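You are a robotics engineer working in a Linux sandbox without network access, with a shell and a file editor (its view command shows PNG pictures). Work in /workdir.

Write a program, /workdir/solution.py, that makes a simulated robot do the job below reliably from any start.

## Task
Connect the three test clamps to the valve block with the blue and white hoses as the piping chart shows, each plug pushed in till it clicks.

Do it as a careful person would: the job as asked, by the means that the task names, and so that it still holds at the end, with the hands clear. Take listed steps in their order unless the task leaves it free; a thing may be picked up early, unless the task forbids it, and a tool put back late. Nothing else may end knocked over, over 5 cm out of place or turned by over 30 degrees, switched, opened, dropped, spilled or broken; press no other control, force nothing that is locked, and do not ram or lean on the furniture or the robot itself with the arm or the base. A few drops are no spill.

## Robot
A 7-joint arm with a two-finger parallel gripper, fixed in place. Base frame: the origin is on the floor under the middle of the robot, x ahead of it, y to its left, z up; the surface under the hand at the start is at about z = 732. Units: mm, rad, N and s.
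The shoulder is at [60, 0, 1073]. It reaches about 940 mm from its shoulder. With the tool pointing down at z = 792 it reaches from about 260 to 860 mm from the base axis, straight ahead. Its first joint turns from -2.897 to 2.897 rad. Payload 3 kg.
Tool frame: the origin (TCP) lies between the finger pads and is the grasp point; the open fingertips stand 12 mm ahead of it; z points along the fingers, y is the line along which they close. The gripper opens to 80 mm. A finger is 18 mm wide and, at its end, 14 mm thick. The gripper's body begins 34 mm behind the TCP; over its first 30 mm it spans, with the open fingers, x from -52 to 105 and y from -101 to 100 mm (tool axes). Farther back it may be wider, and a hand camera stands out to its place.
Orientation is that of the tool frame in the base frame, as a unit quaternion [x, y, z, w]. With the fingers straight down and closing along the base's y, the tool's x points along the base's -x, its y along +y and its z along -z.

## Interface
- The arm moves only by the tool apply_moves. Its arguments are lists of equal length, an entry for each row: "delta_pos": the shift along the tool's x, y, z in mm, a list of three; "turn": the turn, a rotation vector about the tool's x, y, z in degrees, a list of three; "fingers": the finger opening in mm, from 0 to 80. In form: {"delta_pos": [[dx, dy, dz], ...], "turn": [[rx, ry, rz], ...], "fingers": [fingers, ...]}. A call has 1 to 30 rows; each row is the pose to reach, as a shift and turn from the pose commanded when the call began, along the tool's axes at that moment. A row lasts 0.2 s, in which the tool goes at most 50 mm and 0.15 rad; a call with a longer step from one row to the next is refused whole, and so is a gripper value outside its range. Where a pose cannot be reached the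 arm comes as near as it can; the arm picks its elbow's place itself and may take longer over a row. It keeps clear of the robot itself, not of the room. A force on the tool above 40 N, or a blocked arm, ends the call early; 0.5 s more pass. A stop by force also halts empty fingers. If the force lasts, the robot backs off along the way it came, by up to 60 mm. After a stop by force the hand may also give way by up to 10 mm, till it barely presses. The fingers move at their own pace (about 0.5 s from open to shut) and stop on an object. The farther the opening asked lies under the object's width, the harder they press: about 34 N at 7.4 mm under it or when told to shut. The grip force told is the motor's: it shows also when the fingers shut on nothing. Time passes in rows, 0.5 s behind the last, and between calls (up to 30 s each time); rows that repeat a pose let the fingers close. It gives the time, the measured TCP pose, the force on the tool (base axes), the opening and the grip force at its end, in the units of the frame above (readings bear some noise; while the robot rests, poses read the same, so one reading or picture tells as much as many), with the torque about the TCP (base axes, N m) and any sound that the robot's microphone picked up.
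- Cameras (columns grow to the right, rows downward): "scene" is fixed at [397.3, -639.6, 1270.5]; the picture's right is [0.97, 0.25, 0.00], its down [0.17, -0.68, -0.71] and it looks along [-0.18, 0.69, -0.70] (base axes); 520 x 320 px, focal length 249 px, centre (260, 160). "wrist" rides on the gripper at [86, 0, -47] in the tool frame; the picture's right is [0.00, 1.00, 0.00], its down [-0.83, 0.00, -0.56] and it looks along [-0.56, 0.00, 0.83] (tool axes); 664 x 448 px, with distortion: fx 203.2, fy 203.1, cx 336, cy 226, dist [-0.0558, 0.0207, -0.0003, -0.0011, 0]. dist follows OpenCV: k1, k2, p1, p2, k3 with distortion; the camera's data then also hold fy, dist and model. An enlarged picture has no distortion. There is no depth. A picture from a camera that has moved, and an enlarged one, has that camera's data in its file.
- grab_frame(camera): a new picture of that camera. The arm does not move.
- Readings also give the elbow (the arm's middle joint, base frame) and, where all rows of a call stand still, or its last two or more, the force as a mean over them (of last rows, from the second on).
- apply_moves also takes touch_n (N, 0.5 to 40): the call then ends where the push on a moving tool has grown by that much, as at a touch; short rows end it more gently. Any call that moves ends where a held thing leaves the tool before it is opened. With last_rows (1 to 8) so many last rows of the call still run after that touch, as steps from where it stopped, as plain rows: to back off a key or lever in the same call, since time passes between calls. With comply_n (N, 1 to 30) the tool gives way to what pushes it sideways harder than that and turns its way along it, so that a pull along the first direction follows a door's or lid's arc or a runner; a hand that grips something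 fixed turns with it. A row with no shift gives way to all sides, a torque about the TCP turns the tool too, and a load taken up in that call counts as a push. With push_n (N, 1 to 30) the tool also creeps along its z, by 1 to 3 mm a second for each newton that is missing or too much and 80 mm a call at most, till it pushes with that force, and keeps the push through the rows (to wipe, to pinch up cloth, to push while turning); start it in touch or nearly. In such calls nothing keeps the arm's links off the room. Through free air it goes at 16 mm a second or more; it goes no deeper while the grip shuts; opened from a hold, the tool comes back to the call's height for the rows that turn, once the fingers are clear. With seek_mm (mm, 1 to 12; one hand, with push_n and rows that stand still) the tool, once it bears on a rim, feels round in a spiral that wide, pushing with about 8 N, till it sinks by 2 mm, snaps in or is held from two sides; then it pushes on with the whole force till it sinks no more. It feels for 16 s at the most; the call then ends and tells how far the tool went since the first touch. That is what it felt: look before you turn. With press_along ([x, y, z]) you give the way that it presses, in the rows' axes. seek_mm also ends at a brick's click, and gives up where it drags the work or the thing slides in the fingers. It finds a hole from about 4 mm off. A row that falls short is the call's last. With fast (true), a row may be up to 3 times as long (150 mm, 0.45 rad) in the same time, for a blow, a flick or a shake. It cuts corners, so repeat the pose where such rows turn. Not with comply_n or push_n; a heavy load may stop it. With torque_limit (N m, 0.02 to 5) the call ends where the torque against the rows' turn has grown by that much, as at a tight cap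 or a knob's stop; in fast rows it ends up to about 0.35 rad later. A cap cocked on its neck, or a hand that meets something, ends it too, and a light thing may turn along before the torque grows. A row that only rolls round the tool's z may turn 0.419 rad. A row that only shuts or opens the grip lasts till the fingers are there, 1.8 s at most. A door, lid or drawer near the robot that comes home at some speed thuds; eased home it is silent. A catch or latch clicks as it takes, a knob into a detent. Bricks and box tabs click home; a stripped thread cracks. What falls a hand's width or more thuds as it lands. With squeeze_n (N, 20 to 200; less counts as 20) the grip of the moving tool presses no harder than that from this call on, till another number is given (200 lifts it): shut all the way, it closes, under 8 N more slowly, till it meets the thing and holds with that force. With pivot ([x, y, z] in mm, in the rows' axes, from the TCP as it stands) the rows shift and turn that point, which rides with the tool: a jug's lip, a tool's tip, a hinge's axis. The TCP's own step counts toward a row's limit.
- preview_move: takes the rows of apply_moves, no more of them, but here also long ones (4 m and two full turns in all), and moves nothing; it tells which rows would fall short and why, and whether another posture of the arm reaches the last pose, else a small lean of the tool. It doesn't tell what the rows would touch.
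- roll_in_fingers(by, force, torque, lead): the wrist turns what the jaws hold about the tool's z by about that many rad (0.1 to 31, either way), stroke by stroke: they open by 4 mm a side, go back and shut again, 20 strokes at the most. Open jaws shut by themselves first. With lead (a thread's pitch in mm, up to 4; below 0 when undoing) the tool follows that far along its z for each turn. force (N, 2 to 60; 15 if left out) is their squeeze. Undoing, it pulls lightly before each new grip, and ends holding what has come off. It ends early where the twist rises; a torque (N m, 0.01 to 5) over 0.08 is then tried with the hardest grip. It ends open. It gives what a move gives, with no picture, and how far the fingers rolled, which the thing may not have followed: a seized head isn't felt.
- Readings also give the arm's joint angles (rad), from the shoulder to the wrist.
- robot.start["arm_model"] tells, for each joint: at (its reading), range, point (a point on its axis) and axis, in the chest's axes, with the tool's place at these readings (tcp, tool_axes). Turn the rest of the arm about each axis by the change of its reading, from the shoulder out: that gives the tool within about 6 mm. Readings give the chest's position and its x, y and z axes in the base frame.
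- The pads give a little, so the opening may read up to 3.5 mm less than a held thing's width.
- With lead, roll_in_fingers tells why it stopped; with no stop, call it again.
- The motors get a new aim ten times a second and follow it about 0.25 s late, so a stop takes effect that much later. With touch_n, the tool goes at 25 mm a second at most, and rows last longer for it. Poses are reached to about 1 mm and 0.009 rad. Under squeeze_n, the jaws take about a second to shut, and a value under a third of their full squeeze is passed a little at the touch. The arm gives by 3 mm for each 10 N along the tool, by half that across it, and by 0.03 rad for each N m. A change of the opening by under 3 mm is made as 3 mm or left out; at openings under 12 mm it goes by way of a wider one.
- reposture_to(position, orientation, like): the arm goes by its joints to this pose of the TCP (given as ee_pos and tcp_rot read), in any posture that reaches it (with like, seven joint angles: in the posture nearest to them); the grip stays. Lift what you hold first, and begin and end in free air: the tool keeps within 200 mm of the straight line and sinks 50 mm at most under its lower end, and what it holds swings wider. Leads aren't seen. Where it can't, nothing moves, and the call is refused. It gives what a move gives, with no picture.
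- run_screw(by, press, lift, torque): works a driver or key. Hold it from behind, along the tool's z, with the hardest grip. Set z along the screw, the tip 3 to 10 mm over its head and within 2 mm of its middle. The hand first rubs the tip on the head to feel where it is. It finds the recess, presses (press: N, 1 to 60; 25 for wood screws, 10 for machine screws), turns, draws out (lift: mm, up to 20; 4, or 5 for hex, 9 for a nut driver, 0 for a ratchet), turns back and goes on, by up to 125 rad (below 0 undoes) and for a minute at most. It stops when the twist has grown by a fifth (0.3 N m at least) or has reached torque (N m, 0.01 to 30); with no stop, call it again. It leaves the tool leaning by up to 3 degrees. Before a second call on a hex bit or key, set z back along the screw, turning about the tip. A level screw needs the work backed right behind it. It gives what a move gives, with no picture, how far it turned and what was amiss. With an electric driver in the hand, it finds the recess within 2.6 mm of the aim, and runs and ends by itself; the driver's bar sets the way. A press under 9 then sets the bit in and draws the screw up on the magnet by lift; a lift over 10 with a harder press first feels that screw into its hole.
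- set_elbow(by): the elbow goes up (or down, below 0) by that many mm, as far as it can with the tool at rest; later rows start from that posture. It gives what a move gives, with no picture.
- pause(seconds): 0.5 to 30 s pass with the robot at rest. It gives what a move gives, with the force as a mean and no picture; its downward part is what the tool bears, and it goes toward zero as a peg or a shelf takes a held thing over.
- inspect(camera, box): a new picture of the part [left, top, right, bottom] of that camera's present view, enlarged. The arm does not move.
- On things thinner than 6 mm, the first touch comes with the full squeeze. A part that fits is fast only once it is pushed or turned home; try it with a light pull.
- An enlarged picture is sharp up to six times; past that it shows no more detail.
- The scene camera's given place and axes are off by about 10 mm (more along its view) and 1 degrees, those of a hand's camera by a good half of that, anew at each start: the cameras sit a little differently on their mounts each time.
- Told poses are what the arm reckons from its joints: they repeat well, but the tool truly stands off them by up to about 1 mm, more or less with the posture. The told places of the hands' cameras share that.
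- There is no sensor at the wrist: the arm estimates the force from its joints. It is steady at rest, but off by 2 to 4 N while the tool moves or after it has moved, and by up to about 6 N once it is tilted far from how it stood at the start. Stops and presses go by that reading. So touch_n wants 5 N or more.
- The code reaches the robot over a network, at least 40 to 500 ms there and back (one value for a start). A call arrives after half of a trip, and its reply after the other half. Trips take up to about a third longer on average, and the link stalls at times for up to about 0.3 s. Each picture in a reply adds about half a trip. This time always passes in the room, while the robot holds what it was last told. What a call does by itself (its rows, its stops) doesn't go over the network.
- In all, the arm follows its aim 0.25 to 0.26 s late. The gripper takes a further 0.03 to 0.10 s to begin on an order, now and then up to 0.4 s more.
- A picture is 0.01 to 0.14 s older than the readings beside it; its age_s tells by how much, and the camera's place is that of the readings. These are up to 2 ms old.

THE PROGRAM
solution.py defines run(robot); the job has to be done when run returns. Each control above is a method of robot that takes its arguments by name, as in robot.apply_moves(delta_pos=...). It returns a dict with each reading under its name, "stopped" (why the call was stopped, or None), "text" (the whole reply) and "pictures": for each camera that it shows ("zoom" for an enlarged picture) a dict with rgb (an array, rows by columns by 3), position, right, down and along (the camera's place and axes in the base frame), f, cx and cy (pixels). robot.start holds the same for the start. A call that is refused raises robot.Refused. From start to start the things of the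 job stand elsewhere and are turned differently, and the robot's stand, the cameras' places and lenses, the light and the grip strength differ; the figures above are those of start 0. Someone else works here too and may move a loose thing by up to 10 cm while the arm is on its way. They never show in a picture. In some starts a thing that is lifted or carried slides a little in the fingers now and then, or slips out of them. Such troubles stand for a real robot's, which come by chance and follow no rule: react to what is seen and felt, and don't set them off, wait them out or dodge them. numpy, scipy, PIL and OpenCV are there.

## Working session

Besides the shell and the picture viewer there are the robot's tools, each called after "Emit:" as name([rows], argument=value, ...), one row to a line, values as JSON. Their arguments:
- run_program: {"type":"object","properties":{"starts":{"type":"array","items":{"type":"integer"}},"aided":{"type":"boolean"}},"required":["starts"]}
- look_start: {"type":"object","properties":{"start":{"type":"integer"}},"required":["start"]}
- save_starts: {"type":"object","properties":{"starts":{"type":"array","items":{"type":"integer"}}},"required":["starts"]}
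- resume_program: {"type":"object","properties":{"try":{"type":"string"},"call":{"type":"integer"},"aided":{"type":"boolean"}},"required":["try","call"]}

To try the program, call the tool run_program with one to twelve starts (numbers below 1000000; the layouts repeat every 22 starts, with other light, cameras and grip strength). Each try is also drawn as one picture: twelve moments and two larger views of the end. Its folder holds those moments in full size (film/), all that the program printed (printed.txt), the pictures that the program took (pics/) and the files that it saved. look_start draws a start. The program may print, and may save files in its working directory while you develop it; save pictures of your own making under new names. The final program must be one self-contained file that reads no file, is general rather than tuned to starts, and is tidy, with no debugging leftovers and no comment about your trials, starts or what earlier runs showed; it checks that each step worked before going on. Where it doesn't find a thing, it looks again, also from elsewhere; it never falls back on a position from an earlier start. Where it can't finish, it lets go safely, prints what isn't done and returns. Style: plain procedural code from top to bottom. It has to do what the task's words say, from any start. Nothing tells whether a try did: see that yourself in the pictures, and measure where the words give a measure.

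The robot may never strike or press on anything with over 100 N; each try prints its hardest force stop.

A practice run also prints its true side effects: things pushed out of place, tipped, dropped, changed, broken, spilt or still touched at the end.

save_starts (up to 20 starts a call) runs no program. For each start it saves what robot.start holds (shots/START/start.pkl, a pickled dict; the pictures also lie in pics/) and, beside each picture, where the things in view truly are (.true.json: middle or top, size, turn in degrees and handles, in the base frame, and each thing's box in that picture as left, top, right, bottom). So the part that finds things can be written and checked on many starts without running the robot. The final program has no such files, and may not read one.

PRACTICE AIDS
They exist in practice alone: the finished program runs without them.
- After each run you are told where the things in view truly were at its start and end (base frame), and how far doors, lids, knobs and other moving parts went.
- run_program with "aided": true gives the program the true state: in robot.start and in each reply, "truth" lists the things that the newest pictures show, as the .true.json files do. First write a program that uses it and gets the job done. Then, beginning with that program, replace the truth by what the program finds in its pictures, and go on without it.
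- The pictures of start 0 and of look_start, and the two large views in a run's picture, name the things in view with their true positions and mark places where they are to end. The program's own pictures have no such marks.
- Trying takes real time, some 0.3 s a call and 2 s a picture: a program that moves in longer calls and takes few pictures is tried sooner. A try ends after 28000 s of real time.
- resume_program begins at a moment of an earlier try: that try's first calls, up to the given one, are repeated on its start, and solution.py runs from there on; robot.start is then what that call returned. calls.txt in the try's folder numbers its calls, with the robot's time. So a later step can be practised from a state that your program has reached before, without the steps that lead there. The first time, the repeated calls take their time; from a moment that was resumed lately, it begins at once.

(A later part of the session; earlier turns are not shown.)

```bash
cd /workdir; cat src/a_base.py dev/dbg.py src/b_cam.py src/c_plate.py
```

```text
"""Connects three test clamps to a valve block with six hoses, as the piping chart shows.

Lengths are in mm. A pose is [x, y, z, yaw, pitch, roll] with angles in degrees: with pitch and roll zero the
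fingers point down and the hand camera stands out towards the yaw; a positive pitch swings the fingers that way too.
"""
from itertools import combinations
from types import SimpleNamespace

import cv2
import numpy as np
from scipy import ndimage
from scipy.optimize import least_squares, linear_sum_assignment
from scipy.spatial import KDTree
from scipy.spatial.transform import Rotation

UP = np.array([0.0, 0.0, 1.0])
TABLE_GUESS = 725.0

# The test plate in its own frame: x from the clamps to the valve block, y to the left, z above the table.
VALVE_PORTS = {name: np.array([67.0, y, 53.0]) for name, y in
               zip(("1A", "1B", "2A", "2B", "3A", "3B"), (124, 76, 24, -24, -76, -124))}
CLAMP_PORTS = {name: np.array([-67.0, y, 64.0]) for name, y in
               zip(("X OUT", "X IN", "Y OUT", "Y IN", "Z OUT", "Z IN"), (142, 94, 24, -24, -94, -142))}
PORTS = {**VALVE_PORTS, **CLAMP_PORTS}
CLAMP_LABEL, CLAMP_PITCH = (-110.0, 0.0, 51.0), 118.0

# The chart is an A3 sheet that leans back. Places on it are (up the sheet, to the left of its middle).
CHART_SIZE, CHART_SLOPE = (300.0, 420.0), np.radians(60)
CHART_LABEL, CHART_PITCH = (32.3, 59.4), 97.2
CHART_VALVE_Y, CHART_CLAMP_Y = (162, 122.5, 79.6, 40, -3.2, -42.7), (176.3, 137, 79.4, 40, -18, -57.3)
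CHART_LINE = (209.6, 185.0, 113.0, 89.0)    # a line's dot at the valve, its two bends and its dot at the clamp

# A plug, measured back from its tip: the brass nose, the hexagon, the round barrel and the collar end here.
NOSE, HEXAGON, BARREL, COLLAR = 13.0, 25.0, 40.0, 45.0
PLUG_RADIUS, HOSE_LENGTH, NOSE_SHOWN = 8.0, 365.0, 14.2

# A lying plug is taken by its barrel with the hand pitched by TILT, so that a quarter turn sets it upright.
GRIP_BACK, GRIP_ABOVE, TILT = 38.5, 8.3, 47.0
OPEN, WIDE = 29.0, 39.0
# In the tool's axes: the way a held plug points, its side, and the way from it to the hand camera.
PLUG_AXES = Rotation.from_euler("y", -TILT, degrees=True).as_matrix().T * [[1], [1], [-1]]

now = SimpleNamespace()      # the robot, its newest readings and what it was last told
world = SimpleNamespace()    # what has been found out about the scene


class Trouble(Exception):
    """A step did not work out."""


# ---------------------------------------------------------------- geometry

def unit(v):
    v = np.asarray(v, float)
    return v / np.maximum(np.linalg.norm(v, axis=-1, keepdims=True), 1e-9)


def heading(degrees):
    a = np.radians(degrees)
    return np.stack([np.cos(a), np.sin(a), np.zeros_like(a)], -1)


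def azimuth(v):
    return np.degrees(np.arctan2(v[..., 1], v[..., 0]))


def wrap(degrees):
    return (degrees + 180.0) % 360.0 - 180.0


def axes_of(poses):
    angles = np.asarray(poses, float)[..., [3, 5, 4]] + [0, 180, 0]
    turns = Rotation.from_euler("ZXY", angles.reshape(-1, 3), degrees=True)
    return turns.as_matrix().reshape(angles.shape + (3,))


def pose_of(position, axes):
    yaw, roll, pitch = Rotation.from_matrix(axes @ np.diag([1.0, -1.0, -1.0])).as_euler("ZXY", degrees=True)
    return np.r_[position, yaw, -pitch, roll]


def placed(frame, points):
    """Points of a frame (x, y, z, yaw) that stands on the table, in the base frame."""
    return np.asarray(points, float) @ Rotation.from_euler("z", frame[3], degrees=True).as_matrix().T + frame[:3]


def seen_from(frame, points):
    return (np.asarray(points, float) - frame[:3]) @ Rotation.from_euler("z", frame[3], degrees=True).as_matrix()


# ---------------------------------------------------------------- talking to the robot

def hear(reply):
    sounds = str(reply.get("heard") or "")
    if sounds: log("heard", sounds)  #DBG
    now.heard += sounds
    now.popped |= "pop" in sounds


def note(reply):
    now.reply = reply
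    now.position = np.array(reply["ee_pos"], float)
    now.axes = Rotation.from_quat(reply["tcp_rot"]).as_matrix()
    now.joints = np.array(reply["joint angles"], float)
    now.force = np.array(reply.get("mean force", reply["force"]), float)
    now.width = reply["gripper_width"]
    hear(reply)
    if reply["stopped"]:
        now.pose = pose_of(now.position, now.axes)
    return reply


def steps_along(way, step=40.0, turn=8.0):
    """Rows from the first pose of a way through the others, each yaw reached the short way round."""
    rows = []
    for a, b in zip(way, way[1:]):
        change = np.asarray(b, float) - a
        change[3] = wrap(change[3])
        count = int(np.ceil(max(np.linalg.norm(change[:3]) / step, np.linalg.norm(change[3:]) / turn, 1)))
        rows += [a + change * k / count for k in range(1, count + 1)]
    return np.array(rows)


def send(rows, **options):
    """Runs rows of poses; tells whether they ran to their end."""
    rows = np.asarray(rows, float)
    for first in range(0, len(rows), 30):
        part = rows[first:first + 30]
        origin, axes = now.pose[:3], axes_of(now.pose)
        now.pose = part[-1].copy()
        reply = note(now.robot.apply_moves(
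            delta_pos=((part[:, :3] - origin) @ axes).tolist(),
            turn=Rotation.from_matrix(axes.T @ axes_of(part)).as_rotvec(degrees=True).tolist(),
            fingers=[now.opening] * len(part), **options))
        log("send", len(part), "t", reply["clock"], "to", part[-1], "err", now.position - part[-1, :3], "F", now.force, "w", now.width, "q", now.joints, reply["stopped"] or "", reply.get("heard", ""))  #DBG
        if reply["stopped"]:
            return False
    return True


def go(*way, step=40.0, turn=8.0, rest=0, **options):
    rows = steps_along([now.pose, *way], step, turn)
    return send(np.r_[rows, np.repeat(rows[-1:], rest, 0)], **options)


def shifted(pose, by):
    return np.r_[pose[:3] + by, pose[3:]]


def set_fingers(opening):
    now.opening = opening
    return send([now.pose] * 3)
import pickle, builtins, time, copy
np.set_printoptions(precision=2, suppress=True, linewidth=250)
_log = open('log.txt', 'w') if globals().get('OFFLINE') is None else None
_n = [0]
def log(*a):
    if _log: builtins.print(*a, file=_log, flush=True)
    elif globals().get('VERBOSE'): builtins.print(*a)
def keep(view):
    _n[0] += 1
    if _log:
        pickle.dump((vars(view), {k: v for k, v in vars(world).items() if k not in ('lens','maps')}, now.pose, now.position, now.axes, now.joints), open('v%03d.pkl' % _n[0], 'wb'))
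        pickle.dump((now.tip, now.opening), open('n%03d.pkl' % _n[0], 'wb'))
        log('picture', _n[0])
    return view


# ---------------------------------------------------------------- pictures

def camera_of(picture):
    return SimpleNamespace(
        rgb=picture["rgb"], told_place=np.array(picture["position"], float),
        told_axes=np.column_stack([picture["right"], picture["down"], picture["along"]]),
        focal=np.array([picture["f"], picture.get("fy", picture["f"])]),
        centre=np.array([picture["cx"], picture["cy"]]), dist=picture.get("dist"))


def true_pose(view, mount=None):
    """Place and axes of the hand camera, allowing for how it sits on its mount."""
    mount = world.mount if mount is None else mount
    return view.told_place + view.told_axes @ mount[:3], view.told_axes @ Rotation.from_rotvec(mount[3:]).as_matrix()


def project(view, points, mount=None):
    place, axes = true_pose(view, mount)
    local = (np.asarray(points, float) - place) @ axes
    xy = local[..., :2] / np.maximum(local[..., 2:], 1.0)
    if view.dist is not None:
        r2 = np.minimum((xy ** 2).sum(-1, keepdims=True), 4.0)
        xy = xy * (1 + view.dist[0] * r2 + view.dist[1] * r2 ** 2)
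    return view.centre + view.focal * xy


def top_view(view, origin, yaw, size, scale):
    """The picture laid flat on a level plane: rows run along the yaw, columns to its left. Also each pixel's place."""
    along, across = ((np.arange(int(s * scale)) - (int(s * scale) - 1) / 2) / scale for s in size)
    places = origin + along[:, None, None] * heading(yaw) + across[None, :, None] * heading(yaw + 90.0)
    return sample(view, places), places


def sample(view, places):
    pixels = (project(view, places) - 0.5).astype(np.float32)
    return cv2.remap(view.rgb, pixels[..., 0], pixels[..., 1], cv2.INTER_LINEAR).astype(np.float32)


def hand_camera(position, axes):
    return SimpleNamespace(**{**vars(world.lens), "told_place": position + axes @ world.lens.told_place,
                              "told_axes": axes @ world.lens.told_axes})


def hand_picture(reply, name):
    hear(reply)
    return keep(camera_of(reply["pictures"][name]))  #DBG
    return camera_of(reply["pictures"][name])


def take_picture(points=None):
    """A picture of the hand camera: the whole view, or enlarged to take in the given points."""
    if points is None:
        return hand_picture(now.robot.grab_frame(camera="wrist"), "wrist")
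    pixels = project(hand_camera(now.position, now.axes), points)
    limit = np.array(world.lens.rgb.shape[1::-1])
    low, high = np.clip(pixels.min(0), 0, limit - 20), np.clip(pixels.max(0), 20, limit)
    box = [int(v) for v in (*low, *np.maximum(high, low + 20))]
    return hand_picture(now.robot.inspect(camera="wrist", box=box), "zoom")


def viewing_pose(place, yaw, pitch):
    """The pose that puts the hand camera at a place; at a pitch of 34 it looks straight down."""
    pose = np.array([0, 0, 0, yaw, pitch, 0.0])
    pose[:3] = place - axes_of(pose) @ world.lens.told_place
    return pose


def corners(x, y, z):
    return np.array([[a, b, c] for a in x for b in y for c in z], float)


def blobs(mask, places, scale):
    """Centre, area and places of each patch of a mask."""
    labels, count = ndimage.label(mask)
    found = []
    for k, box in enumerate(ndimage.find_objects(labels), 1):
        points = places[box][labels[box] == k]
        found.append((points.mean(0), len(points) / scale ** 2, points))
    return found


# ---------------------------------------------------------------- the test plate

def yellow(rgb):
    red, green, blue = np.moveaxis(rgb, -1, 0)
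    return (red > 50) & (green > 0.65 * red) & (green < 1.1 * red) & (blue < 0.52 * green)


def frame_from_labels(view, table, middle, pitch):
    """The frame of a thing that faces the robot with three yellow labels in a row, or None.

    middle is the place of the middle label in that frame, and pitch the step from one label to the next."""
    flat, places = top_view(view, np.r_[view.told_place[:2], table + middle[2]], 0.0, (1400, 1400), 0.7)
    patches = cv2.morphologyEx(yellow(flat).astype(np.uint8), cv2.MORPH_CLOSE, np.ones((7, 7)))
    labels = [centre for centre, area, _ in blobs(patches, places, 0.7) if 120 < area < 2500]
    best, frame = 14.0, None
    for trio in combinations(labels, 3):
        for k in range(3):
            left, centre, right = np.roll(trio, k, 0)
            misfit = abs(np.linalg.norm(left - right) / 2 - pitch) + np.linalg.norm(left + right - 2 * centre)
            if misfit < best:
                yaw = azimuth(left - right) - 90
                yaw = wrap(yaw if heading(yaw) @ centre > 0 else yaw + 180)
                best, frame = misfit, np.r_[placed(np.r_[np.mean(trio, 0), yaw], -np.array(middle)), yaw]
    return frame


def hole_scores(grey, scale):
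    """How much each pixel looks like the middle of a port: a dark disc, lighter all round."""
    grey = np.log(grey + 20)
    disc = cv2.getStructuringElement(cv2.MORPH_ELLIPSE, (int(4.5 * scale) | 1,) * 2).astype(np.float32)
    inside = cv2.filter2D(grey, -1, disc / disc.sum())
    smooth = cv2.GaussianBlur(grey, (0, 0), 0.4 * scale)
    rim = [ndimage.shift(smooth, 4.7 * scale * heading(a)[:2], order=1, mode="nearest") for a in range(0, 360, 30)]
    return np.clip(np.sort(rim, 0)[:6].mean(0) - inside, 0, 0.8)


def hole_middle(view, guess):
    """The middle of the dark disc round a guess, from a circle through its edge; None if it is not clear."""
    radii, rays = np.arange(1.5, 6.01, 0.1), heading(np.arange(0, 360, 10.0))
    for _ in range(2):
        grey = np.log(sample(view, guess + rays[:, None] * radii[None, :, None]).mean(-1) + 20)
        rise = ndimage.gaussian_filter1d(grey, 3, axis=1, order=1) * (np.abs(radii - 3.8) < 1.4)
        edge = radii[rise.argmax(1)]
        design = np.c_[rays[:, :2], np.ones(len(rays))]
        fit = least_squares(lambda c: design @ c - edge, [0, 0, 3.8], loss="soft_l1", f_scale=0.15)
        guess = guess + np.r_[fit.x[:2], 0]
    return guess if np.median(np.abs(fit.fun)) < 0.2 and abs(fit.x[2] - 3.8) < 0.5 else None


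def ports_in(view, reach):
    """Pixel of each port that a picture shows, looked for within reach of where it is expected."""
    scale, found = 3.0, {}
    for row in (VALVE_PORTS, CLAMP_PORTS):
        layout = np.array(list(row.values()))
        middle = placed(world.plate, layout.mean(0))
        flat, places = top_view(view, middle, world.plate[3], (2 * reach + 40, 2 * reach + 330), scale)
        score = hole_scores(flat.mean(-1), scale)
        wide = cv2.dilate(score, np.ones((7, 7)))
        shifts = np.mgrid[-reach:reach + 1, -reach:reach + 1].reshape(2, -1).T
        best = 0.0, None
        for slant in np.linspace(-0.04, 0.04, 9):
            for stretch in np.linspace(0.96, 1.04, 9):
                offsets = shifts[:, None] + layout[:, 1:2] * [slant, stretch]
                cells = np.round(offsets * scale + (np.array(score.shape) - 1) / 2).astype(int)
                totals = wide[cells[..., 0], cells[..., 1]].sum(1)
                if totals.max() > best[0]:
                    best = totals.max(), cells[totals.argmax()]
        if best[0] < 1.0:
            continue
        for name, (i, j) in zip(row, best[1]):
            near = np.s_[i - 6:i + 7, j - 6:j + 7]
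            peak = np.unravel_index(score[near].argmax(), score[near].shape)
            hole = hole_middle(view, places[near][peak]) if score[near][peak] > 0.15 else None
            if hole is not None:
                found[name] = project(view, hole)
    return found


def adjust(sightings):
    """Fits the plate's frame and the camera's seat on its mount to all ports seen so far."""
    def misfit(x):
        pixels = [(project(view, placed(x[:4], [PORTS[name] for name in found]), x[4:]) - list(found.values())).ravel()
                  for view, found in sightings]
        return np.concatenate(pixels + [x[4:7] / 20, x[7:] / 0.04])

    fit = least_squares(misfit, np.r_[world.plate, world.mount], loss="soft_l1", f_scale=0.7,
                        x_scale=[1] * 7 + [0.004] * 3)
    world.plate, world.mount = fit.x[:4], fit.x[4:]
    log("adjust", [len(f) for v, f in sightings], world.plate, world.mount[:3], np.degrees(world.mount[3:]), "rms", np.sqrt(np.mean(fit.fun ** 2)))  #DBG
    return np.median(np.abs(fit.fun))


def shows_hole(view, port):
    """Whether a picture shows the dark hole of a port, so that there is no plug in it."""
    flat, places = top_view(view, placed(world.plate, PORTS[port]), 0.0, (17, 17), 3.0)
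    score, places = hole_scores(flat.mean(-1), 3.0)[19:32, 19:32], places[19:32, 19:32]
    return score.max() > 0.55 and hole_middle(view, places.reshape(-1, 3)[score.argmax()]) is not None
```

```bash
cd /workdir; cat src/g_job.py
```

```text
# ---------------------------------------------------------------- looking round

def begin(robot):
    now.robot, now.opening, now.heard, now.popped, now.tip, now.lean = robot, OPEN, "", False, None, 0.0
    note(robot.start)
    now.pose = pose_of(now.position, now.axes)
    lens = camera_of(robot.start["pictures"]["wrist"])
    lens.told_place, lens.told_axes = (lens.told_place - now.position) @ now.axes, now.axes.T @ lens.told_axes
    world.lens, world.mount, world.maps = lens, np.zeros(6), {}
    world.plugged, world.shunned, world.loose, world.lines = set(), [], [], []
    learn_arm(robot.start)


def view_from(place, yaw, pitch):
    return viewing_pose(placed(world.plate, place), world.plate[3] + yaw, pitch)


def find_plate():
    for side in (25.0, 0.0, 50.0, -25.0, 75.0, -50.0):
        go(viewing_pose(440 * heading(side) + 1200 * UP, side + 180, 22), rest=1)
        world.plate = frame_from_labels(take_picture(), TABLE_GUESS, CLAMP_LABEL, CLAMP_PITCH)
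        if world.plate is None:
            continue
        sightings = []
        for stand in (((30, 0, 360), 180, 50), ((-20, -90, 330), 260, 15), ((-120, 0, 330), 180, 8), ((-20, 90, 330), 100, 15)):
            go(view_from(*stand), rest=2)
            view = take_picture(placed(world.plate, corners((-90, 90), (-160, 160), (55,))))
            found = ports_in(view, 16)
            if len(found) > 3:
                sightings.append((view, found))
                misfit = adjust(sightings)
        if len(sightings) > 2 and misfit < 1.0:
            return
    raise Trouble("the test plate was not found")


def read_chart():
    for stand in (((-20, 0, 380), 180, -25), ((0, 80, 420), 180, -15), ((0, -80, 420), 180, -15)):
        go(view_from(*stand), rest=2)
        view = take_picture(placed(world.plate, np.r_[corners((120,), (-300, 300), (0,)), corners((400,), (-330, 330), (270,))]))
        world.chart = frame_from_labels(view, world.plate[2], on_chart(*CHART_LABEL), CHART_PITCH)
        lines = None if world.chart is None else lines_on_chart(view)
        if lines:
            return lines
    raise Trouble("the chart could not be read")


def survey(side, attempt):
    """Maps the table on one side of the plate (1 is left) and finds the plugs on it with their hoses."""
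    x, y = ((30, 270), (90, 330), (-30, 200))[attempt % 3]
    look_down_from(x, side * y, 480)
    view = take_picture(placed(world.plate, corners((-220, 340), (side * 50, side * 660), (0,))))
    warmth = np.log((view.rgb[..., 0] + 6.0) / (view.rgb[..., 2] + 6.0))
    world.table_warmth = np.median(warmth[(warmth > 0.2) & (warmth < 0.9)])
    maps = world.maps[side] = colour_maps(view, placed(world.plate, (60, side * 350, PLUG_RADIUS)), (820, 820), 1.0)
    plugs = [plug for plug in plugs_in(maps) if room_at(back_from_tip(plug, HEXAGON) + 20 * UP) > 15]
    for plug in plugs:
        plug.line, plug.mate = trace_hose(maps, plug, plugs)
    maps.side, maps.plugs = side, [plug for plug in plugs if len(plug.line) > 12]
    for plug in maps.plugs:
        plug.covered = first_cover(maps, plug)
    for p in maps.plugs: log("  plug", p.colour, seen_from(world.plate, p.tip), "yaw %.0f score %.1f len %d" % (wrap(p.yaw - world.plate[3]), p.score, 5 * len(p.line)), p.mate is not None, p.covered)  #DBG
    return maps


def side_of(place):
    return 1 if seen_from(world.plate, place)[1] > 0 else -1


# ---------------------------------------------------------------- taking a plug

def clutter(maps, poses, opening, plug=None):
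    """For many poses: the share of the fingertips that has something under it, plus 1 where the hand meets another plug."""
    poses = np.asarray(poses, float)
    across = np.outer((-1, 1), opening / 2 + np.array([-3, 2, 8, 14])).ravel()
    tips = np.r_[corners((-9, -4, 2, 9), across, (12,)), corners((-9,), across, (4,))]
    hand = poses[:, None, :3] + np.r_[tips, hand_points(opening)] @ axes_of(poses).swapaxes(1, 2)
    others = [back_from_tip(other, np.arange(5.0, COLLAR, 5.0)) for other in maps.plugs if other is not plug]
    gaps = KDTree(np.vstack(others + [np.zeros((1, 3))])).query(hand)[0].min(1)
    return value_at(maps, "thing", hand[:, :len(tips)]).mean(1) + ramp(gaps, 15, 9)


def choose_grip(maps, plugs):
    """The plug that is easiest to take, how askew to take it, and the way to just before it; or None."""
    rated = []
    for plug in plugs:
        for skew in (0, -14, 14, -28, 28):
            pose, opening = grip_pose(plug, skew), OPEN + abs(skew) / 2.5
            room = hand_room([pose, shifted(pose, 25 * UP)], opening).min()
            crowd = clutter(maps, [pose], opening, plug)[0]
            log("  rate", seen_from(world.plate, plug.tip), skew, "room %.1f clutter %.2f" % (room, crowd), failures_at(plug.tip))  #DBG
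            if room > 5 and crowd < 0.5 and failures_at(plug.tip) < 2:
                doubts = (plug.mate is None) + ramp(room, 15, 5) + 3 * ramp(plug.covered, 600, 0) + abs(skew) / 15
                doubts += 2 * failures_at(plug.tip) - 4 * on_plate(plug.line).any()
                rated.append((10 * crowd + doubts - plug.score / 2, plug, skew))
    for _, plug, skew in sorted(rated, key=lambda entry: entry[0])[:6]:
        pose = grip_pose(plug, skew)
        way = best_way([way + [pose] for way in ways_to(before(pose, 55.0))], OPEN)
        if way:
            return plug, skew, way[:-1]
    return None


def look_closely(plug):
    """The plug as a picture from near by shows it, or None if it is not there."""
    middle = back_from_tip(plug, 28.0)
    maps = colour_maps(take_picture(middle + corners((-55, 55), (-55, 55), (0,))), middle, (130, 130), 3.0)
    alike = [p for p in plugs_in(maps) if p.colour == plug.colour and abs(wrap(p.yaw - plug.yaw)) < 40]
    gaps = [np.linalg.norm(back_from_tip(p, 28.0) - middle) for p in alike]
    if min(gaps, default=99) > 25:
        return None
    found = alike[np.argmin(gaps)]
    log("close", found.tip - plug.tip, found.yaw - plug.yaw, found.score)  #DBG
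    return fit_plug(maps, found.tip, found.yaw, ((0.6, 2.0), (0.2, 0.7)))


def take_plug(plug, skew, way):
    """Takes a plug by its barrel. The hand may push its hose and so move it, hence the repeated looks."""
    now.opening = OPEN + abs(skew) / 2.5
    world.shunned.append(plug.tip)
    if not go(*way, rest=1):
        raise Trouble("the hand met something on its way to a plug")
    for _ in range(3):
        seen, plug = plug, look_closely(plug)
        if plug is None or hand_room([grip_pose(plug, skew)], now.opening)[0] < 0:
            raise Trouble("the plug is not where it was seen")
        pose = grip_pose(plug, skew)
        if np.linalg.norm(pose[:3] - grip_pose(seen, skew)[:3]) < 5 and abs(wrap(plug.yaw - seen.yaw)) < 10:
            break
        go(before(pose, 35.0), rest=1)
    go(shifted(pose, 20 * UP))
    go(pose, step=7.0, touch_n=12)
    if now.position[2] > pose[2] + 9:
        raise Trouble("the fingers met something beside the plug")
    slide = (grip_pose(look_closely(plug) or plug, skew)[:3] - now.position) @ heading(plug.yaw)
    log("slide %.1f" % slide)  #DBG
    if 2 < abs(slide) < 15:
        go(shifted(now.pose, slide * heading(plug.yaw)), step=5.0, rest=1)
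    set_fingers(0.0)
    if now.width < 12:
        raise Trouble("the fingers did not close on a plug")
    high = now.position[2] - pose[2]
    now.tip = np.array([GRIP_BACK, 0, -GRIP_ABOVE - high]) @ PLUG_AXES
    log("took high %.1f width %.1f" % (high, now.width))  #DBG
    if not go(shifted(now.pose, 55 * UP), step=20.0):
        raise Trouble("the plug slipped out")
    if high > 4.5 or now.width > 18.5 or not plug_sits_well(False):
        raise Trouble("the plug was taken badly")


def plug_sits_well(upright):
    """Measures where the held plug's tip is and how the plug leans; tells whether it can be plugged in like that."""
    view = take_picture(now.position + (now.tip + corners((-22, 18), (-24, 24), (-22, 18))) @ now.axes.T)
    tip, clearness = tip_in(view, now.tip)
    lean = lean_in(view, tip)
    lean = 0.0 if lean is None else lean + (0 if upright else 6)
    out, aside, nearer = PLUG_AXES @ tip
    log("held %.1f %.1f %.1f (%.1f) lean %.1f clear %.2f width %.1f" % (out, aside, nearer, PLUG_AXES[2] @ now.tip, lean, clearness, now.width))  #DBG
    if clearness < 0.4 or not -7 < out - GRIP_BACK < (9 if upright else 5) or not -18 < lean < (16 if upright else 11):
        return False
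    change = nearer - (0 if upright else 5) - PLUG_AXES[2] @ now.tip
    change -= np.clip(change * (0.45 if upright else 0.6), -2.5, 2.5)    # the camera judges distance only roughly
    now.tip = np.array([out, aside, PLUG_AXES[2] @ now.tip + change]) @ PLUG_AXES
    now.lean = np.sign(lean) * max(abs(lean) - 2, 0)
    return True


def clear_spot(near, anchor):
    """A grip pose near a place, where a plug would lie on bare table with room for the hand, within its hose's reach."""
    maps = world.maps[side_of(near if anchor is None else placed(world.plate, PORTS[anchor]))]
    maps.taken = np.maximum(maps.thing, ~maps.shown)
    maps.busy = cv2.blur(maps.taken, (70, 70))
    spots = placed(world.plate, corners(np.arange(-130, 191, 10), maps.side * np.arange(260, 521, 10), (PLUG_RADIUS + GRIP_ABOVE,)))
    out = spots if anchor is None else spots - placed(world.plate, PORTS[anchor])
    poses = np.column_stack([spots, azimuth(out), np.tile((TILT, 0), (len(spots), 1))])
    along, across, _ = corners(np.arange(-20, 46, 5), np.arange(-12, 13, 4), (0,)).T[..., None]
    beds = spots[:, None] + along * heading(poses[:, 3])[:, None] + across * heading(poses[:, 3] + 90)[:, None]
    costs = 15 * value_at(maps, "taken", beds).mean(1) + 8 * clutter(maps, poses, OPEN) + 6 * value_at(maps, "busy", spots)
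    costs += np.linalg.norm(spots - near, axis=1) / 500 + 3 * ramp(hand_room(poses, OPEN), 30, 5)
    costs += 2 * np.array([failures_at(spot + GRIP_BACK * heading(yaw)) for spot, yaw in zip(spots, poses[:, 3])])
    costs += 3 * ramp(np.linalg.norm(spots[:, :2], axis=1), 760, 880)
    if anchor is None:
        costs += 3 * ramp(room_at(spots - 200 * heading(poses[:, 3])), 70, 0) + 3 * ramp(seen_from(world.plate, spots)[:, 0], 30, -60)
    else:
        costs += 8 * ramp(np.abs(np.linalg.norm(out[:, :2], axis=1) - 280), 35, 80)
    log("spot", seen_from(world.plate, spots[costs.argmin()]), costs.min())  #DBG
    return poses[costs.argmin()]


def laying_out(pose, yaw):
    """Poses that lower a hanging hose to the table along a yaw, so that it lies open, and end just over a pose."""
    return [np.r_[in_reach(pose[:3] + height * UP - back * heading(yaw)), pose[3:]] for back, height in ((170, 360), (150, 220), (0, 20))]


def move_aside(maps, plugs, anchor, high):
    """Pinches a hose from above whose plugs cannot be taken as they lie, and sets it down where there is room, if it can."""
    poses, costs, plug_yaws = [], [], []
    for plug in plugs:
        line = np.r_[back_from_tip(plug, np.array([27.0, 32.0, 37.0])), plug.line]
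        for k in [1, *range(6, len(line) - 4 if anchor is None else 7, 3)]:
            along = azimuth(line[k - 1] - line[k + 1])
            skews, backwards = np.array([0, -20, 20, -40, 40] * 2), np.repeat((0, 1), 5)
            pinches = [np.r_[over(line[k], 16.0 if k == 1 else 13.0), yaw, 0, 0] for yaw in along + skews + 180 * backwards]
            costs += list(6 * clutter(maps, pinches, WIDE, plug) + (k > 1) + k / 20 + np.abs(skews) / 30
                          + 3 * failures_at(line[k]) + 2 * backwards * (anchor is not None))
            poses, plug_yaws = poses + pinches, plug_yaws + [along] * len(pinches)
    costs += 20 * ramp(hand_room(poses, WIDE), 5, 2)
    spot = clear_spot(placed(world.plate, (40, maps.side * 350, 0)), anchor)
    for k in np.argsort(costs)[:10]:
        pinch, lift = poses[k], (70 if anchor is None else 35) * UP
        goal = np.r_[spot[:2], pinch[2] + 4, pinch[3] + wrap(spot[3] - plug_yaws[k]), 0, 0]
        carry = [shifted(pinch, lift), shifted(goal, lift), shifted(goal, 20 * UP)]
        if high:
            carry = [np.r_[in_reach(over(pinch, 360.0)), pinch[3:]], *laying_out(goal, spot[3])]
        way = best_way([way + [pinch, *carry] for way in ways_to(shifted(pinch, 25 * UP))], WIDE)
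        if way:
            break
    else:
        return False
    log("aside", seen_from(world.plate, pinch[:3]), pinch[3] - world.plate[3], costs[k], "to", seen_from(world.plate, goal[:3]), high)  #DBG
    world.shunned.append(pinch[:3])
    now.opening = WIDE
    if not go(*way[:-len(carry) - 1], rest=1):
        raise Trouble("the hand met something on its way to a hose")
    if not go(pinch, step=7.0, touch_n=7) or now.position[2] < world.plate[2] + 13.5:
        go(np.r_[now.pose[:2], now.position[2] + 1.5, now.pose[3:]])
    set_fingers(0.0)
    if now.width < 2:
        raise Trouble("the fingers did not close on a hose")
    if not go(*carry, step=25.0, rest=1, **({} if anchor is None else {"touch_n": 16})):
        if anchor is None or room_at(over(now.position, 20.0)) < 40:
            raise Trouble("the hose could not be moved aside")
        goal = np.r_[now.pose[:2] + 15 * unit(pinch[:2] - now.pose[:2]), goal[2], now.pose[3:]]
    go(goal, step=7.0, touch_n=7)
    world.laid = goal[:3] + GRIP_BACK * heading(spot[3])
    set_fingers(OPEN)
    return go(shifted(now.pose, 60 * UP))


def unplug(port):
    """Takes a plug out of its port again, so that its hose can be laid out anew."""
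    now.tip, now.lean, now.opening = np.array([GRIP_BACK, 0, -GRIP_ABOVE]) @ PLUG_AXES, 0.0, OPEN
    ways, costs = [], []
    for yaw, cost in roomy_yaws(port):
        pose = plugging_pose(port, yaw, NOSE)
        found = [way + [pose] for way in ways_to(shifted(pose, -75 * axes_of(pose)[:, 2]))]
        ways, costs = ways + found, costs + [cost] * len(found)
    way = best_way(ways, OPEN, np.array(costs))
    tip, now.tip = now.tip, None
    if not way:
        raise Trouble("there is no way to the plug in port " + port)
    log("unplug", port, way[-1][3] - world.plate[3])  #DBG
    world.shunned.append(approach_mark(port, way[-1][3]))
    if not (go(*way[:-1], rest=1) and go(way[-1], step=10.0, touch_n=14) and set_fingers(0.0) and 12 < now.width < 18.5):
        raise Trouble("the plug in port " + port + " could not be gripped")
    take_picture()  #DBG
    now.heard = ""
    go(shifted(now.pose, 30 * UP), step=3.0)
    if "pop" not in now.heard:
        now.popped = True
        raise Trouble("the plug did not come out of port " + port)
    now.tip, now.popped = tip, False
    world.plugged.discard(port)
    if not go(np.r_[in_reach(over(now.pose, 400.0)), now.pose[3:]], step=10.0, touch_n=15):
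        raise Trouble("the hose from port " + port + " could not be lifted out")
    if not plug_sits_well(True):
        raise Trouble("the plug does not sit well in the fingers")


def free_end(maps, colour, anchor):
    """The free plug of the hose that hangs from the anchor port, in a list, or nothing where that is in doubt."""
< truncated lines 274-276 >
...and plug.mate.mate is plug
        return 2 * lay_there + 1.5 * paired + min(np.linalg.norm((plug.tip - world.laid)[:2]) / 100, 1.2)

    port = placed(world.plate, PORTS[anchor])
    plugs = sorted((p for p in maps.plugs if p.colour == colour and np.linalg.norm(p.tip - port) < HOSE_LENGTH + COLLAR), key=doubt)
    doubts = [doubt(plug) for plug in plugs] + [9, 9]
    log("doubts", np.array(doubts[:-2]))  #DBG
    return plugs[:1] if doubts[0] < min(2, doubts[1] - 0.6) else []


def take_free_end(colour, anchor):
    """Takes the free plug of the hose that hangs from the anchor port; tells whether it lay so that it could be taken."""
    for attempt in range(4):
        maps = survey(side_of(placed(world.plate, PORTS[anchor])), attempt)
        plugs = free_end(maps, colour, anchor)
        if plugs:
            world.loose = [plug for plug in maps.plugs if plug is not plugs[0]]
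            grip = choose_grip(maps, plugs)
            if grip:
                take_plug(*grip)
                return True
        if not (plugs and attempt < 3 and move_aside(maps, plugs, anchor, False)) and attempt > 0:
            return False
    return False


def take_loose_hose(colour, side):
    """Takes up a hose by a plug, looked for on the given side first and if possible from under no other hose."""
    for attempt in range(4):
        for source in (side, -side):
            maps = survey(source, attempt)
            plugs = [plug for plug in maps.plugs if plug.colour == colour and (plug.covered > 140 or attempt > 1)]
            grip = choose_grip(maps, plugs)
            if grip:
                world.loose = [plug for plug in world.maps[side].plugs if plug is not grip[0] and plug is not grip[0].mate]
                return take_plug(*grip)
            if plugs and move_aside(maps, plugs, None, attempt > 0):
                break
    raise Trouble("no " + colour + " hose was found that can be taken")


def let_go(anchor):
    """Sets down a plug that is still in the fingers, and lifts the open hand clear."""
    note(now.robot.pause(seconds=0.5))
    if now.tip is not None and now.width > 3:
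        if now.pose[4] < 30 or now.pose[2] > world.plate[2] + 90:
            rise(200.0)
            pose = clear_spot(now.position, anchor)
            if anchor is None:
                down = laying_out(pose, pose[3])
                way, care = best_way([way + down[1:] + [pose] for way in ways_to(down[0], 360.0)], now.width), {}
            else:
                ways, windings = tethered_ways(anchor, shifted(pose, 40 * UP))
                way, care = best_way([way + [pose] for way in ways], now.width, windings), {"touch_n": 19}
            if way:
                go(*way[:-1], step=25.0, **care)
        if now.pose[4] > 30 and room_at(over(now.position, 20.0)) > 20:
            go(np.r_[over(now.pose, PLUG_RADIUS + GRIP_ABOVE + 2), now.pose[3:]], step=7.0, touch_n=8)
        world.laid = now.position + now.axes @ now.tip
    now.tip = None
    set_fingers(max(OPEN, now.opening))
    rise(90.0 if room_at(over(now.position, 30.0)) > 60 else 265.0, shifted(now.pose, -25 * now.axes[:, 2]))


# ---------------------------------------------------------------- carrying and plugging in

def best_trail(port, yaw):
    """The heading along which to trail a hose from a port, and a cost for how badly its free plug would then lie.

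    The hose leaves the hand on the side away from the camera, and only then bends towards the heading."""
    place = over(placed(world.plate, PORTS[port]), PLUG_RADIUS)
    side, start = side_of(place), place - 70 * heading(yaw)
    angles = world.plate[3] + side * np.arange(55.0, 121.0, 5.0)
    others = np.vstack([np.r_[plug.line, [plug.tip]] for plug in world.loose] + [np.zeros((1, 3))])
    costs = []
    for angle in angles:
        spare = max(0, (place - start) @ heading(angle))
        plugs = [SimpleNamespace(tip=start + (reach + spare) * heading(angle), yaw=angle + side * bend)
                 for reach in (205, 245) for bend in (0, 30)]
        gaps = [np.linalg.norm(others - back_from_tip(plug, GRIP_BACK), axis=1).min() for plug in plugs]
        rooms = hand_room([grip_pose(plug) for plug in plugs], OPEN)
        x, y, _ = seen_from(world.plate, plugs[-1].tip)
        near_edge = ramp(x, -100, -180) + 2 * ramp(abs(y), 340, 200)
        costs.append(np.mean(ramp(np.array(gaps), 55, 15) + 3 * ramp(rooms, 25, 0)) + near_edge + abs(angle - angles.mean()) / 150
                     + ramp(abs(wrap(yaw + 180 - angle)), 60, 150) * 2 + failures_at(place + 280 * heading(angle)))
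    return angles[np.argmin(costs)], 3 * min(costs)


def carry_first(ports):
    """Lifts a hose by the held plug, lays its other end on the table and brings the plug over one of some ports.

    Gives that port, and a pose on the way to it in which no other hose hides the plug."""
    ways, costs, goals = [], [], []
    for port in ports:
        for yaw, cost in roomy_yaws(port):
            trail, trail_cost = best_trail(port, yaw)
            goal = plugging_pose(port, yaw, NOSE)
            # A hose that has to bend round the hand is drawn in less when the hand comes in low.
            low = np.interp(abs(wrap(yaw + 180 - trail)), (50, 80), (200, PORTS[port][2] + 56))
            laying = [np.r_[in_reach(over(goal[:3] + out * heading(trail), height)), goal[3:]]
                      for out, height in ((290, 420), (290, 320), (140, low + 45), (0, low))]
            places = [in_reach(over(now.pose, 420.0))]
            if side_of(now.position) != side_of(laying[0][:3]):
                places += [in_reach(placed(world.plate, (-30, y * side_of(now.position), 600))) for y in (180, 0, -260)]
            found = [way + laying[1:] + [goal] for way in swings(now.pose, *places, end=laying[0])]
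            ways, costs, goals = ways + found, costs + [cost + trail_cost] * len(found), goals + [(port, trail)] * len(found)
    way = best_way(ways, now.width, np.array(costs))
    if not way:
        raise Trouble("there is no way to port " + ports[0])
    port, trail = goals[[other is way for other in ways].index(True)]
    place = placed(world.plate, PORTS[port])
    world.laid, world.trail = place - 70 * heading(way[-1][3]) + 210 * heading(trail), place + 280 * heading(trail)
    log("first", way[-1][3] - world.plate[3], "trail", trail - world.plate[3], port)  #DBG
    if not (go(*way[:-4], step=35.0, rest=2) and go(*way[-4:-1], step=25.0)):
        raise Trouble("the plug was held up or lost on its way")
    return port, way[-3]


def carry_second(port, anchor):
    """Brings the held plug high over a port while its hose hangs from the anchor port. Gives what carry_first gives."""
    ways, costs = [], []
    for yaw, cost in roomy_yaws(port):
        goal = plugging_pose(port, yaw, NOSE)
        found, windings = tethered_ways(anchor, np.r_[over(goal, 235.0), goal[3:]])
        ways, costs = ways + [way + [goal] for way in found], np.r_[costs, cost + windings]
    way = best_way(ways, now.width, costs)
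    if not way:
        raise Trouble("there is no way to port " + port)
    log("second", way[-1][3] - world.plate[3], "extra %.1f" % costs[[w is way for w in ways].index(True)])  #DBG
    if not go(*way[:-1], step=30.0, touch_n=19):
        raise Trouble("the plug was held up or lost on its way")
    return port, shifted(way[-2], 55 * UP)


def depth_in(port):
    return (placed(world.plate, PORTS[port]) - now.position - now.axes @ now.tip)[2]


def feel_for_hole(reach):
    reply = note(now.robot.apply_moves(delta_pos=[[0, 0, 0]] * 2, turn=[[0, 0, 0]] * 2, fingers=[0.0] * 2,
                                       push_n=12, press_along=(-UP @ now.axes).tolist(), seek_mm=reach))
    log("seek", reply["clock"], now.position - now.pose[:3], now.force, reply["text"].replace("\n", " | ").split("z of")[-1][:330])  #DBG
    now.pose = pose_of(now.position, now.axes)


def tilt_to_spare(port, yaw):
    """By how many degrees the hand may sink backwards while the plug goes in."""
    tilts = np.arange(0, 12.5, 0.5)
    room = hand_room([plugging_pose(port, yaw, NOSE + 2, now.lean - tilt) for tilt in tilts], 15.0)
    return 0.5 * np.count_nonzero(np.minimum.accumulate(room)[1:] > 1)


def way_down(port, yaw, back):
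    """Poses that lower the held plug some way behind a port and then bring it forward, under hoses that arch over it."""
    hover = plugging_pose(port, yaw, -6.0)
    for above in (8, 20, 35, 50, 70):
        low = shifted(hover, back * heading(yaw) + above * UP)
        way = [np.r_[low[:2], max(now.pose[2], low[2]), low[3:]], low, hover]
        if hand_room(steps_along(way, 10.0), 15.0).min() > 1:
            break
    return way


def wipe(port, yaw, across):
    """Draws the held plug's tip to and fro just over a port, which pushes off a hose that has sunk onto it."""
    middle = plugging_pose(port, yaw, -2.5)
    outward = np.sign(PORTS[port][0]) * heading(world.plate[3] + across)
    ends = [shifted(middle, reach * outward) for reach in (20, -22)]
    go(middle, step=4.0, touch_n=7)
    for end in ends:
        if hand_room([end], 15.0)[0] > 1:
            go(end, step=6.0, touch_n=7)
    return go(plugging_pose(port, yaw, -6.0), step=10.0, rest=2)


def push_home(port, yaw, free):
    """Pushes the plug on till it clicks, rocking it and easing it sideways to where nothing binds it."""
    offset, aim = (now.position - plugging_pose(port, yaw, 0.0)[:3]) * (1, 1, 0), 15.5
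    lowest = now.lean - tilt_to_spare(port, yaw)
    for rock in (0, 0, 4, 4, 7):
        for angle in (0, rock, max(-rock, lowest), 0) if rock else (0,):
            if not go(shifted(plugging_pose(port, yaw, aim, angle), offset), step=4.0, turn=2.0, rest=2 * (angle == 0)):
                return
            if clicked():
                log("depth %.1f" % depth_in(port), (now.force - free).round(), "at rock", angle, now.heard)  #DBG
                go(shifted(plugging_pose(port, yaw, depth_in(port) + 5.0, angle), offset))
                return
        push = now.force - free
        log("depth %.1f" % depth_in(port), push.round(), "rock", rock, "torque", np.array(now.reply["ft_torque"]) @ heading(yaw + 90))  #DBG
        if depth_in(port) > 13.5:
            return
        offset[:2] += np.clip(push[:2] / 3.5, -2, 2)
        aim += np.clip((25 - push[2]) / 2.5, -1.5, 3.0)


def clicked():
    return "snap" in now.heard or "click" in now.heard


def plug_in(port, aloft):
    yaw = now.pose[3]
    world.shunned.append(approach_mark(port, yaw))
    for back, reach, across in ((0.0, 3.5, None), (55.0, 5.0, 0), (85.0, 6.0, 90)):
        if not plug_sits_well(True):
            pose = now.pose
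            if not (go(aloft, step=10.0, touch_n=15) and plug_sits_well(True) and go(pose, step=25.0)):
                raise Trouble("the plug does not sit well in the fingers")
        if now.lean > tilt_to_spare(port, yaw) + 3:
            raise Trouble("the plug has shifted in the fingers")
        now.lean, now.heard = min(now.lean, tilt_to_spare(port, yaw)), ""
        if not (go(*way_down(port, yaw, back), step=20.0, rest=2) and (across is None or wipe(port, yaw, across))):
            raise Trouble("the plug was held up or lost over port " + port)
        free = now.force
        go(plugging_pose(port, yaw, 8.0), step=4.0, touch_n=7)
        if depth_in(port) < -1.5:    # other hoses bear up the hand
            free = now.force
            go(plugging_pose(port, yaw, 8.0), step=4.0, touch_n=8)
        log("depth %.1f" % depth_in(port))  #DBG
        if -5.0 < depth_in(port) < 2.5:
            feel_for_hole(reach)
            log("depth %.1f" % depth_in(port), "moved", (now.position - plugging_pose(port, yaw, 7.0)[:3]) @ np.c_[heading(yaw), heading(yaw + 90)])  #DBG
        if 2.5 <= depth_in(port) < 12.0:
            push_home(port, yaw, free)
        go(np.r_[now.position, now.pose[3:]])
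        if clicked():
            break
        if now.width < 8:
            raise Trouble("the plug slipped out over port " + port)
        rise(150.0)
    else:
        raise Trouble("the plug did not click into port " + port)
    world.plugged.add(port)
    now.tip = None
    set_fingers(OPEN)
    rise(265.0, shifted(now.pose, -75 * now.axes[:, 2]))


# ---------------------------------------------------------------- the job

def fit_next_plug(valve, clamp, colour):
    """Fits one plug of a line's hose: an outer one first, as its hose then reaches out to bare table."""
    outer, inner = sorted((valve, clamp), key=lambda port: -abs(PORTS[port][1]))
    anchor = next((port for port in (outer, inner) if port in world.plugged), None)
    log("=====", outer, inner, colour, anchor)  #DBG
    try:
        if anchor is None:
            take_loose_hose(colour, side_of(placed(world.plate, PORTS[outer])))
        elif not take_free_end(colour, anchor):
            world.shunned.append(world.trail)
            unplug(anchor)
            anchor = None
        if anchor is None:
            plug_in(*carry_first([outer, inner] if PORTS[inner][1] / PORTS[outer][1] > 0.5 else [outer]))
        else:
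            plug_in(*carry_second(inner if anchor == outer else outer, anchor))
            world.shunned = []
    except (Trouble, now.robot.Refused) as trouble:
        print(f"{valve} to {clamp}: {trouble}; trying again")
        log("TROUBLE", trouble)  #DBG
        let_go(anchor if anchor in world.plugged else None)


def check_ports():
    """Looks at the ports from above and strikes off those whose plug has come out."""
    now.popped = False
    for x, y in ((0, 90), (-40, 0), (0, -90)):
        look_down_from(x, y, 400)
        view = take_picture(placed(world.plate, corners((-100, 100), (-170, 170), (55,))))
        world.plugged -= {port for port in world.plugged if shows_hole(view, port)}
    log("check", sorted(set(PORTS) - world.plugged))  #DBG


def lines_left():
    """The lines that are not connected, those that are half done first."""
    lines = [line for line in world.lines if not set(line[:2]) <= world.plugged]
    return sorted(lines, key=lambda line: world.plugged.isdisjoint(line[:2]))


def run(robot):
    begin(robot)
    try:
        find_plate()
        world.lines = read_chart()
    except (Trouble, robot.Refused) as trouble:
        print("No hose is connected:", trouble)
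        return
    for _ in range(48):
        try:
            if lines_left():
                fit_next_plug(*lines_left()[0])
            if now.popped or not lines_left():
                check_ports()
            if not lines_left():
                print("All six hoses are connected.")
                return
        except (Trouble, robot.Refused) as trouble:
            print(trouble)
            log("TROUBLE2", trouble)  #DBG
    set_fingers(WIDE)
    go(np.r_[over(now.pose, 300.0), now.pose[3:]], step=10.0, touch_n=15)
    print("Not connected:", ", ".join(f"{valve} to {clamp}" for valve, clamp, _ in lines_left()) or "none, but the last check failed")
```

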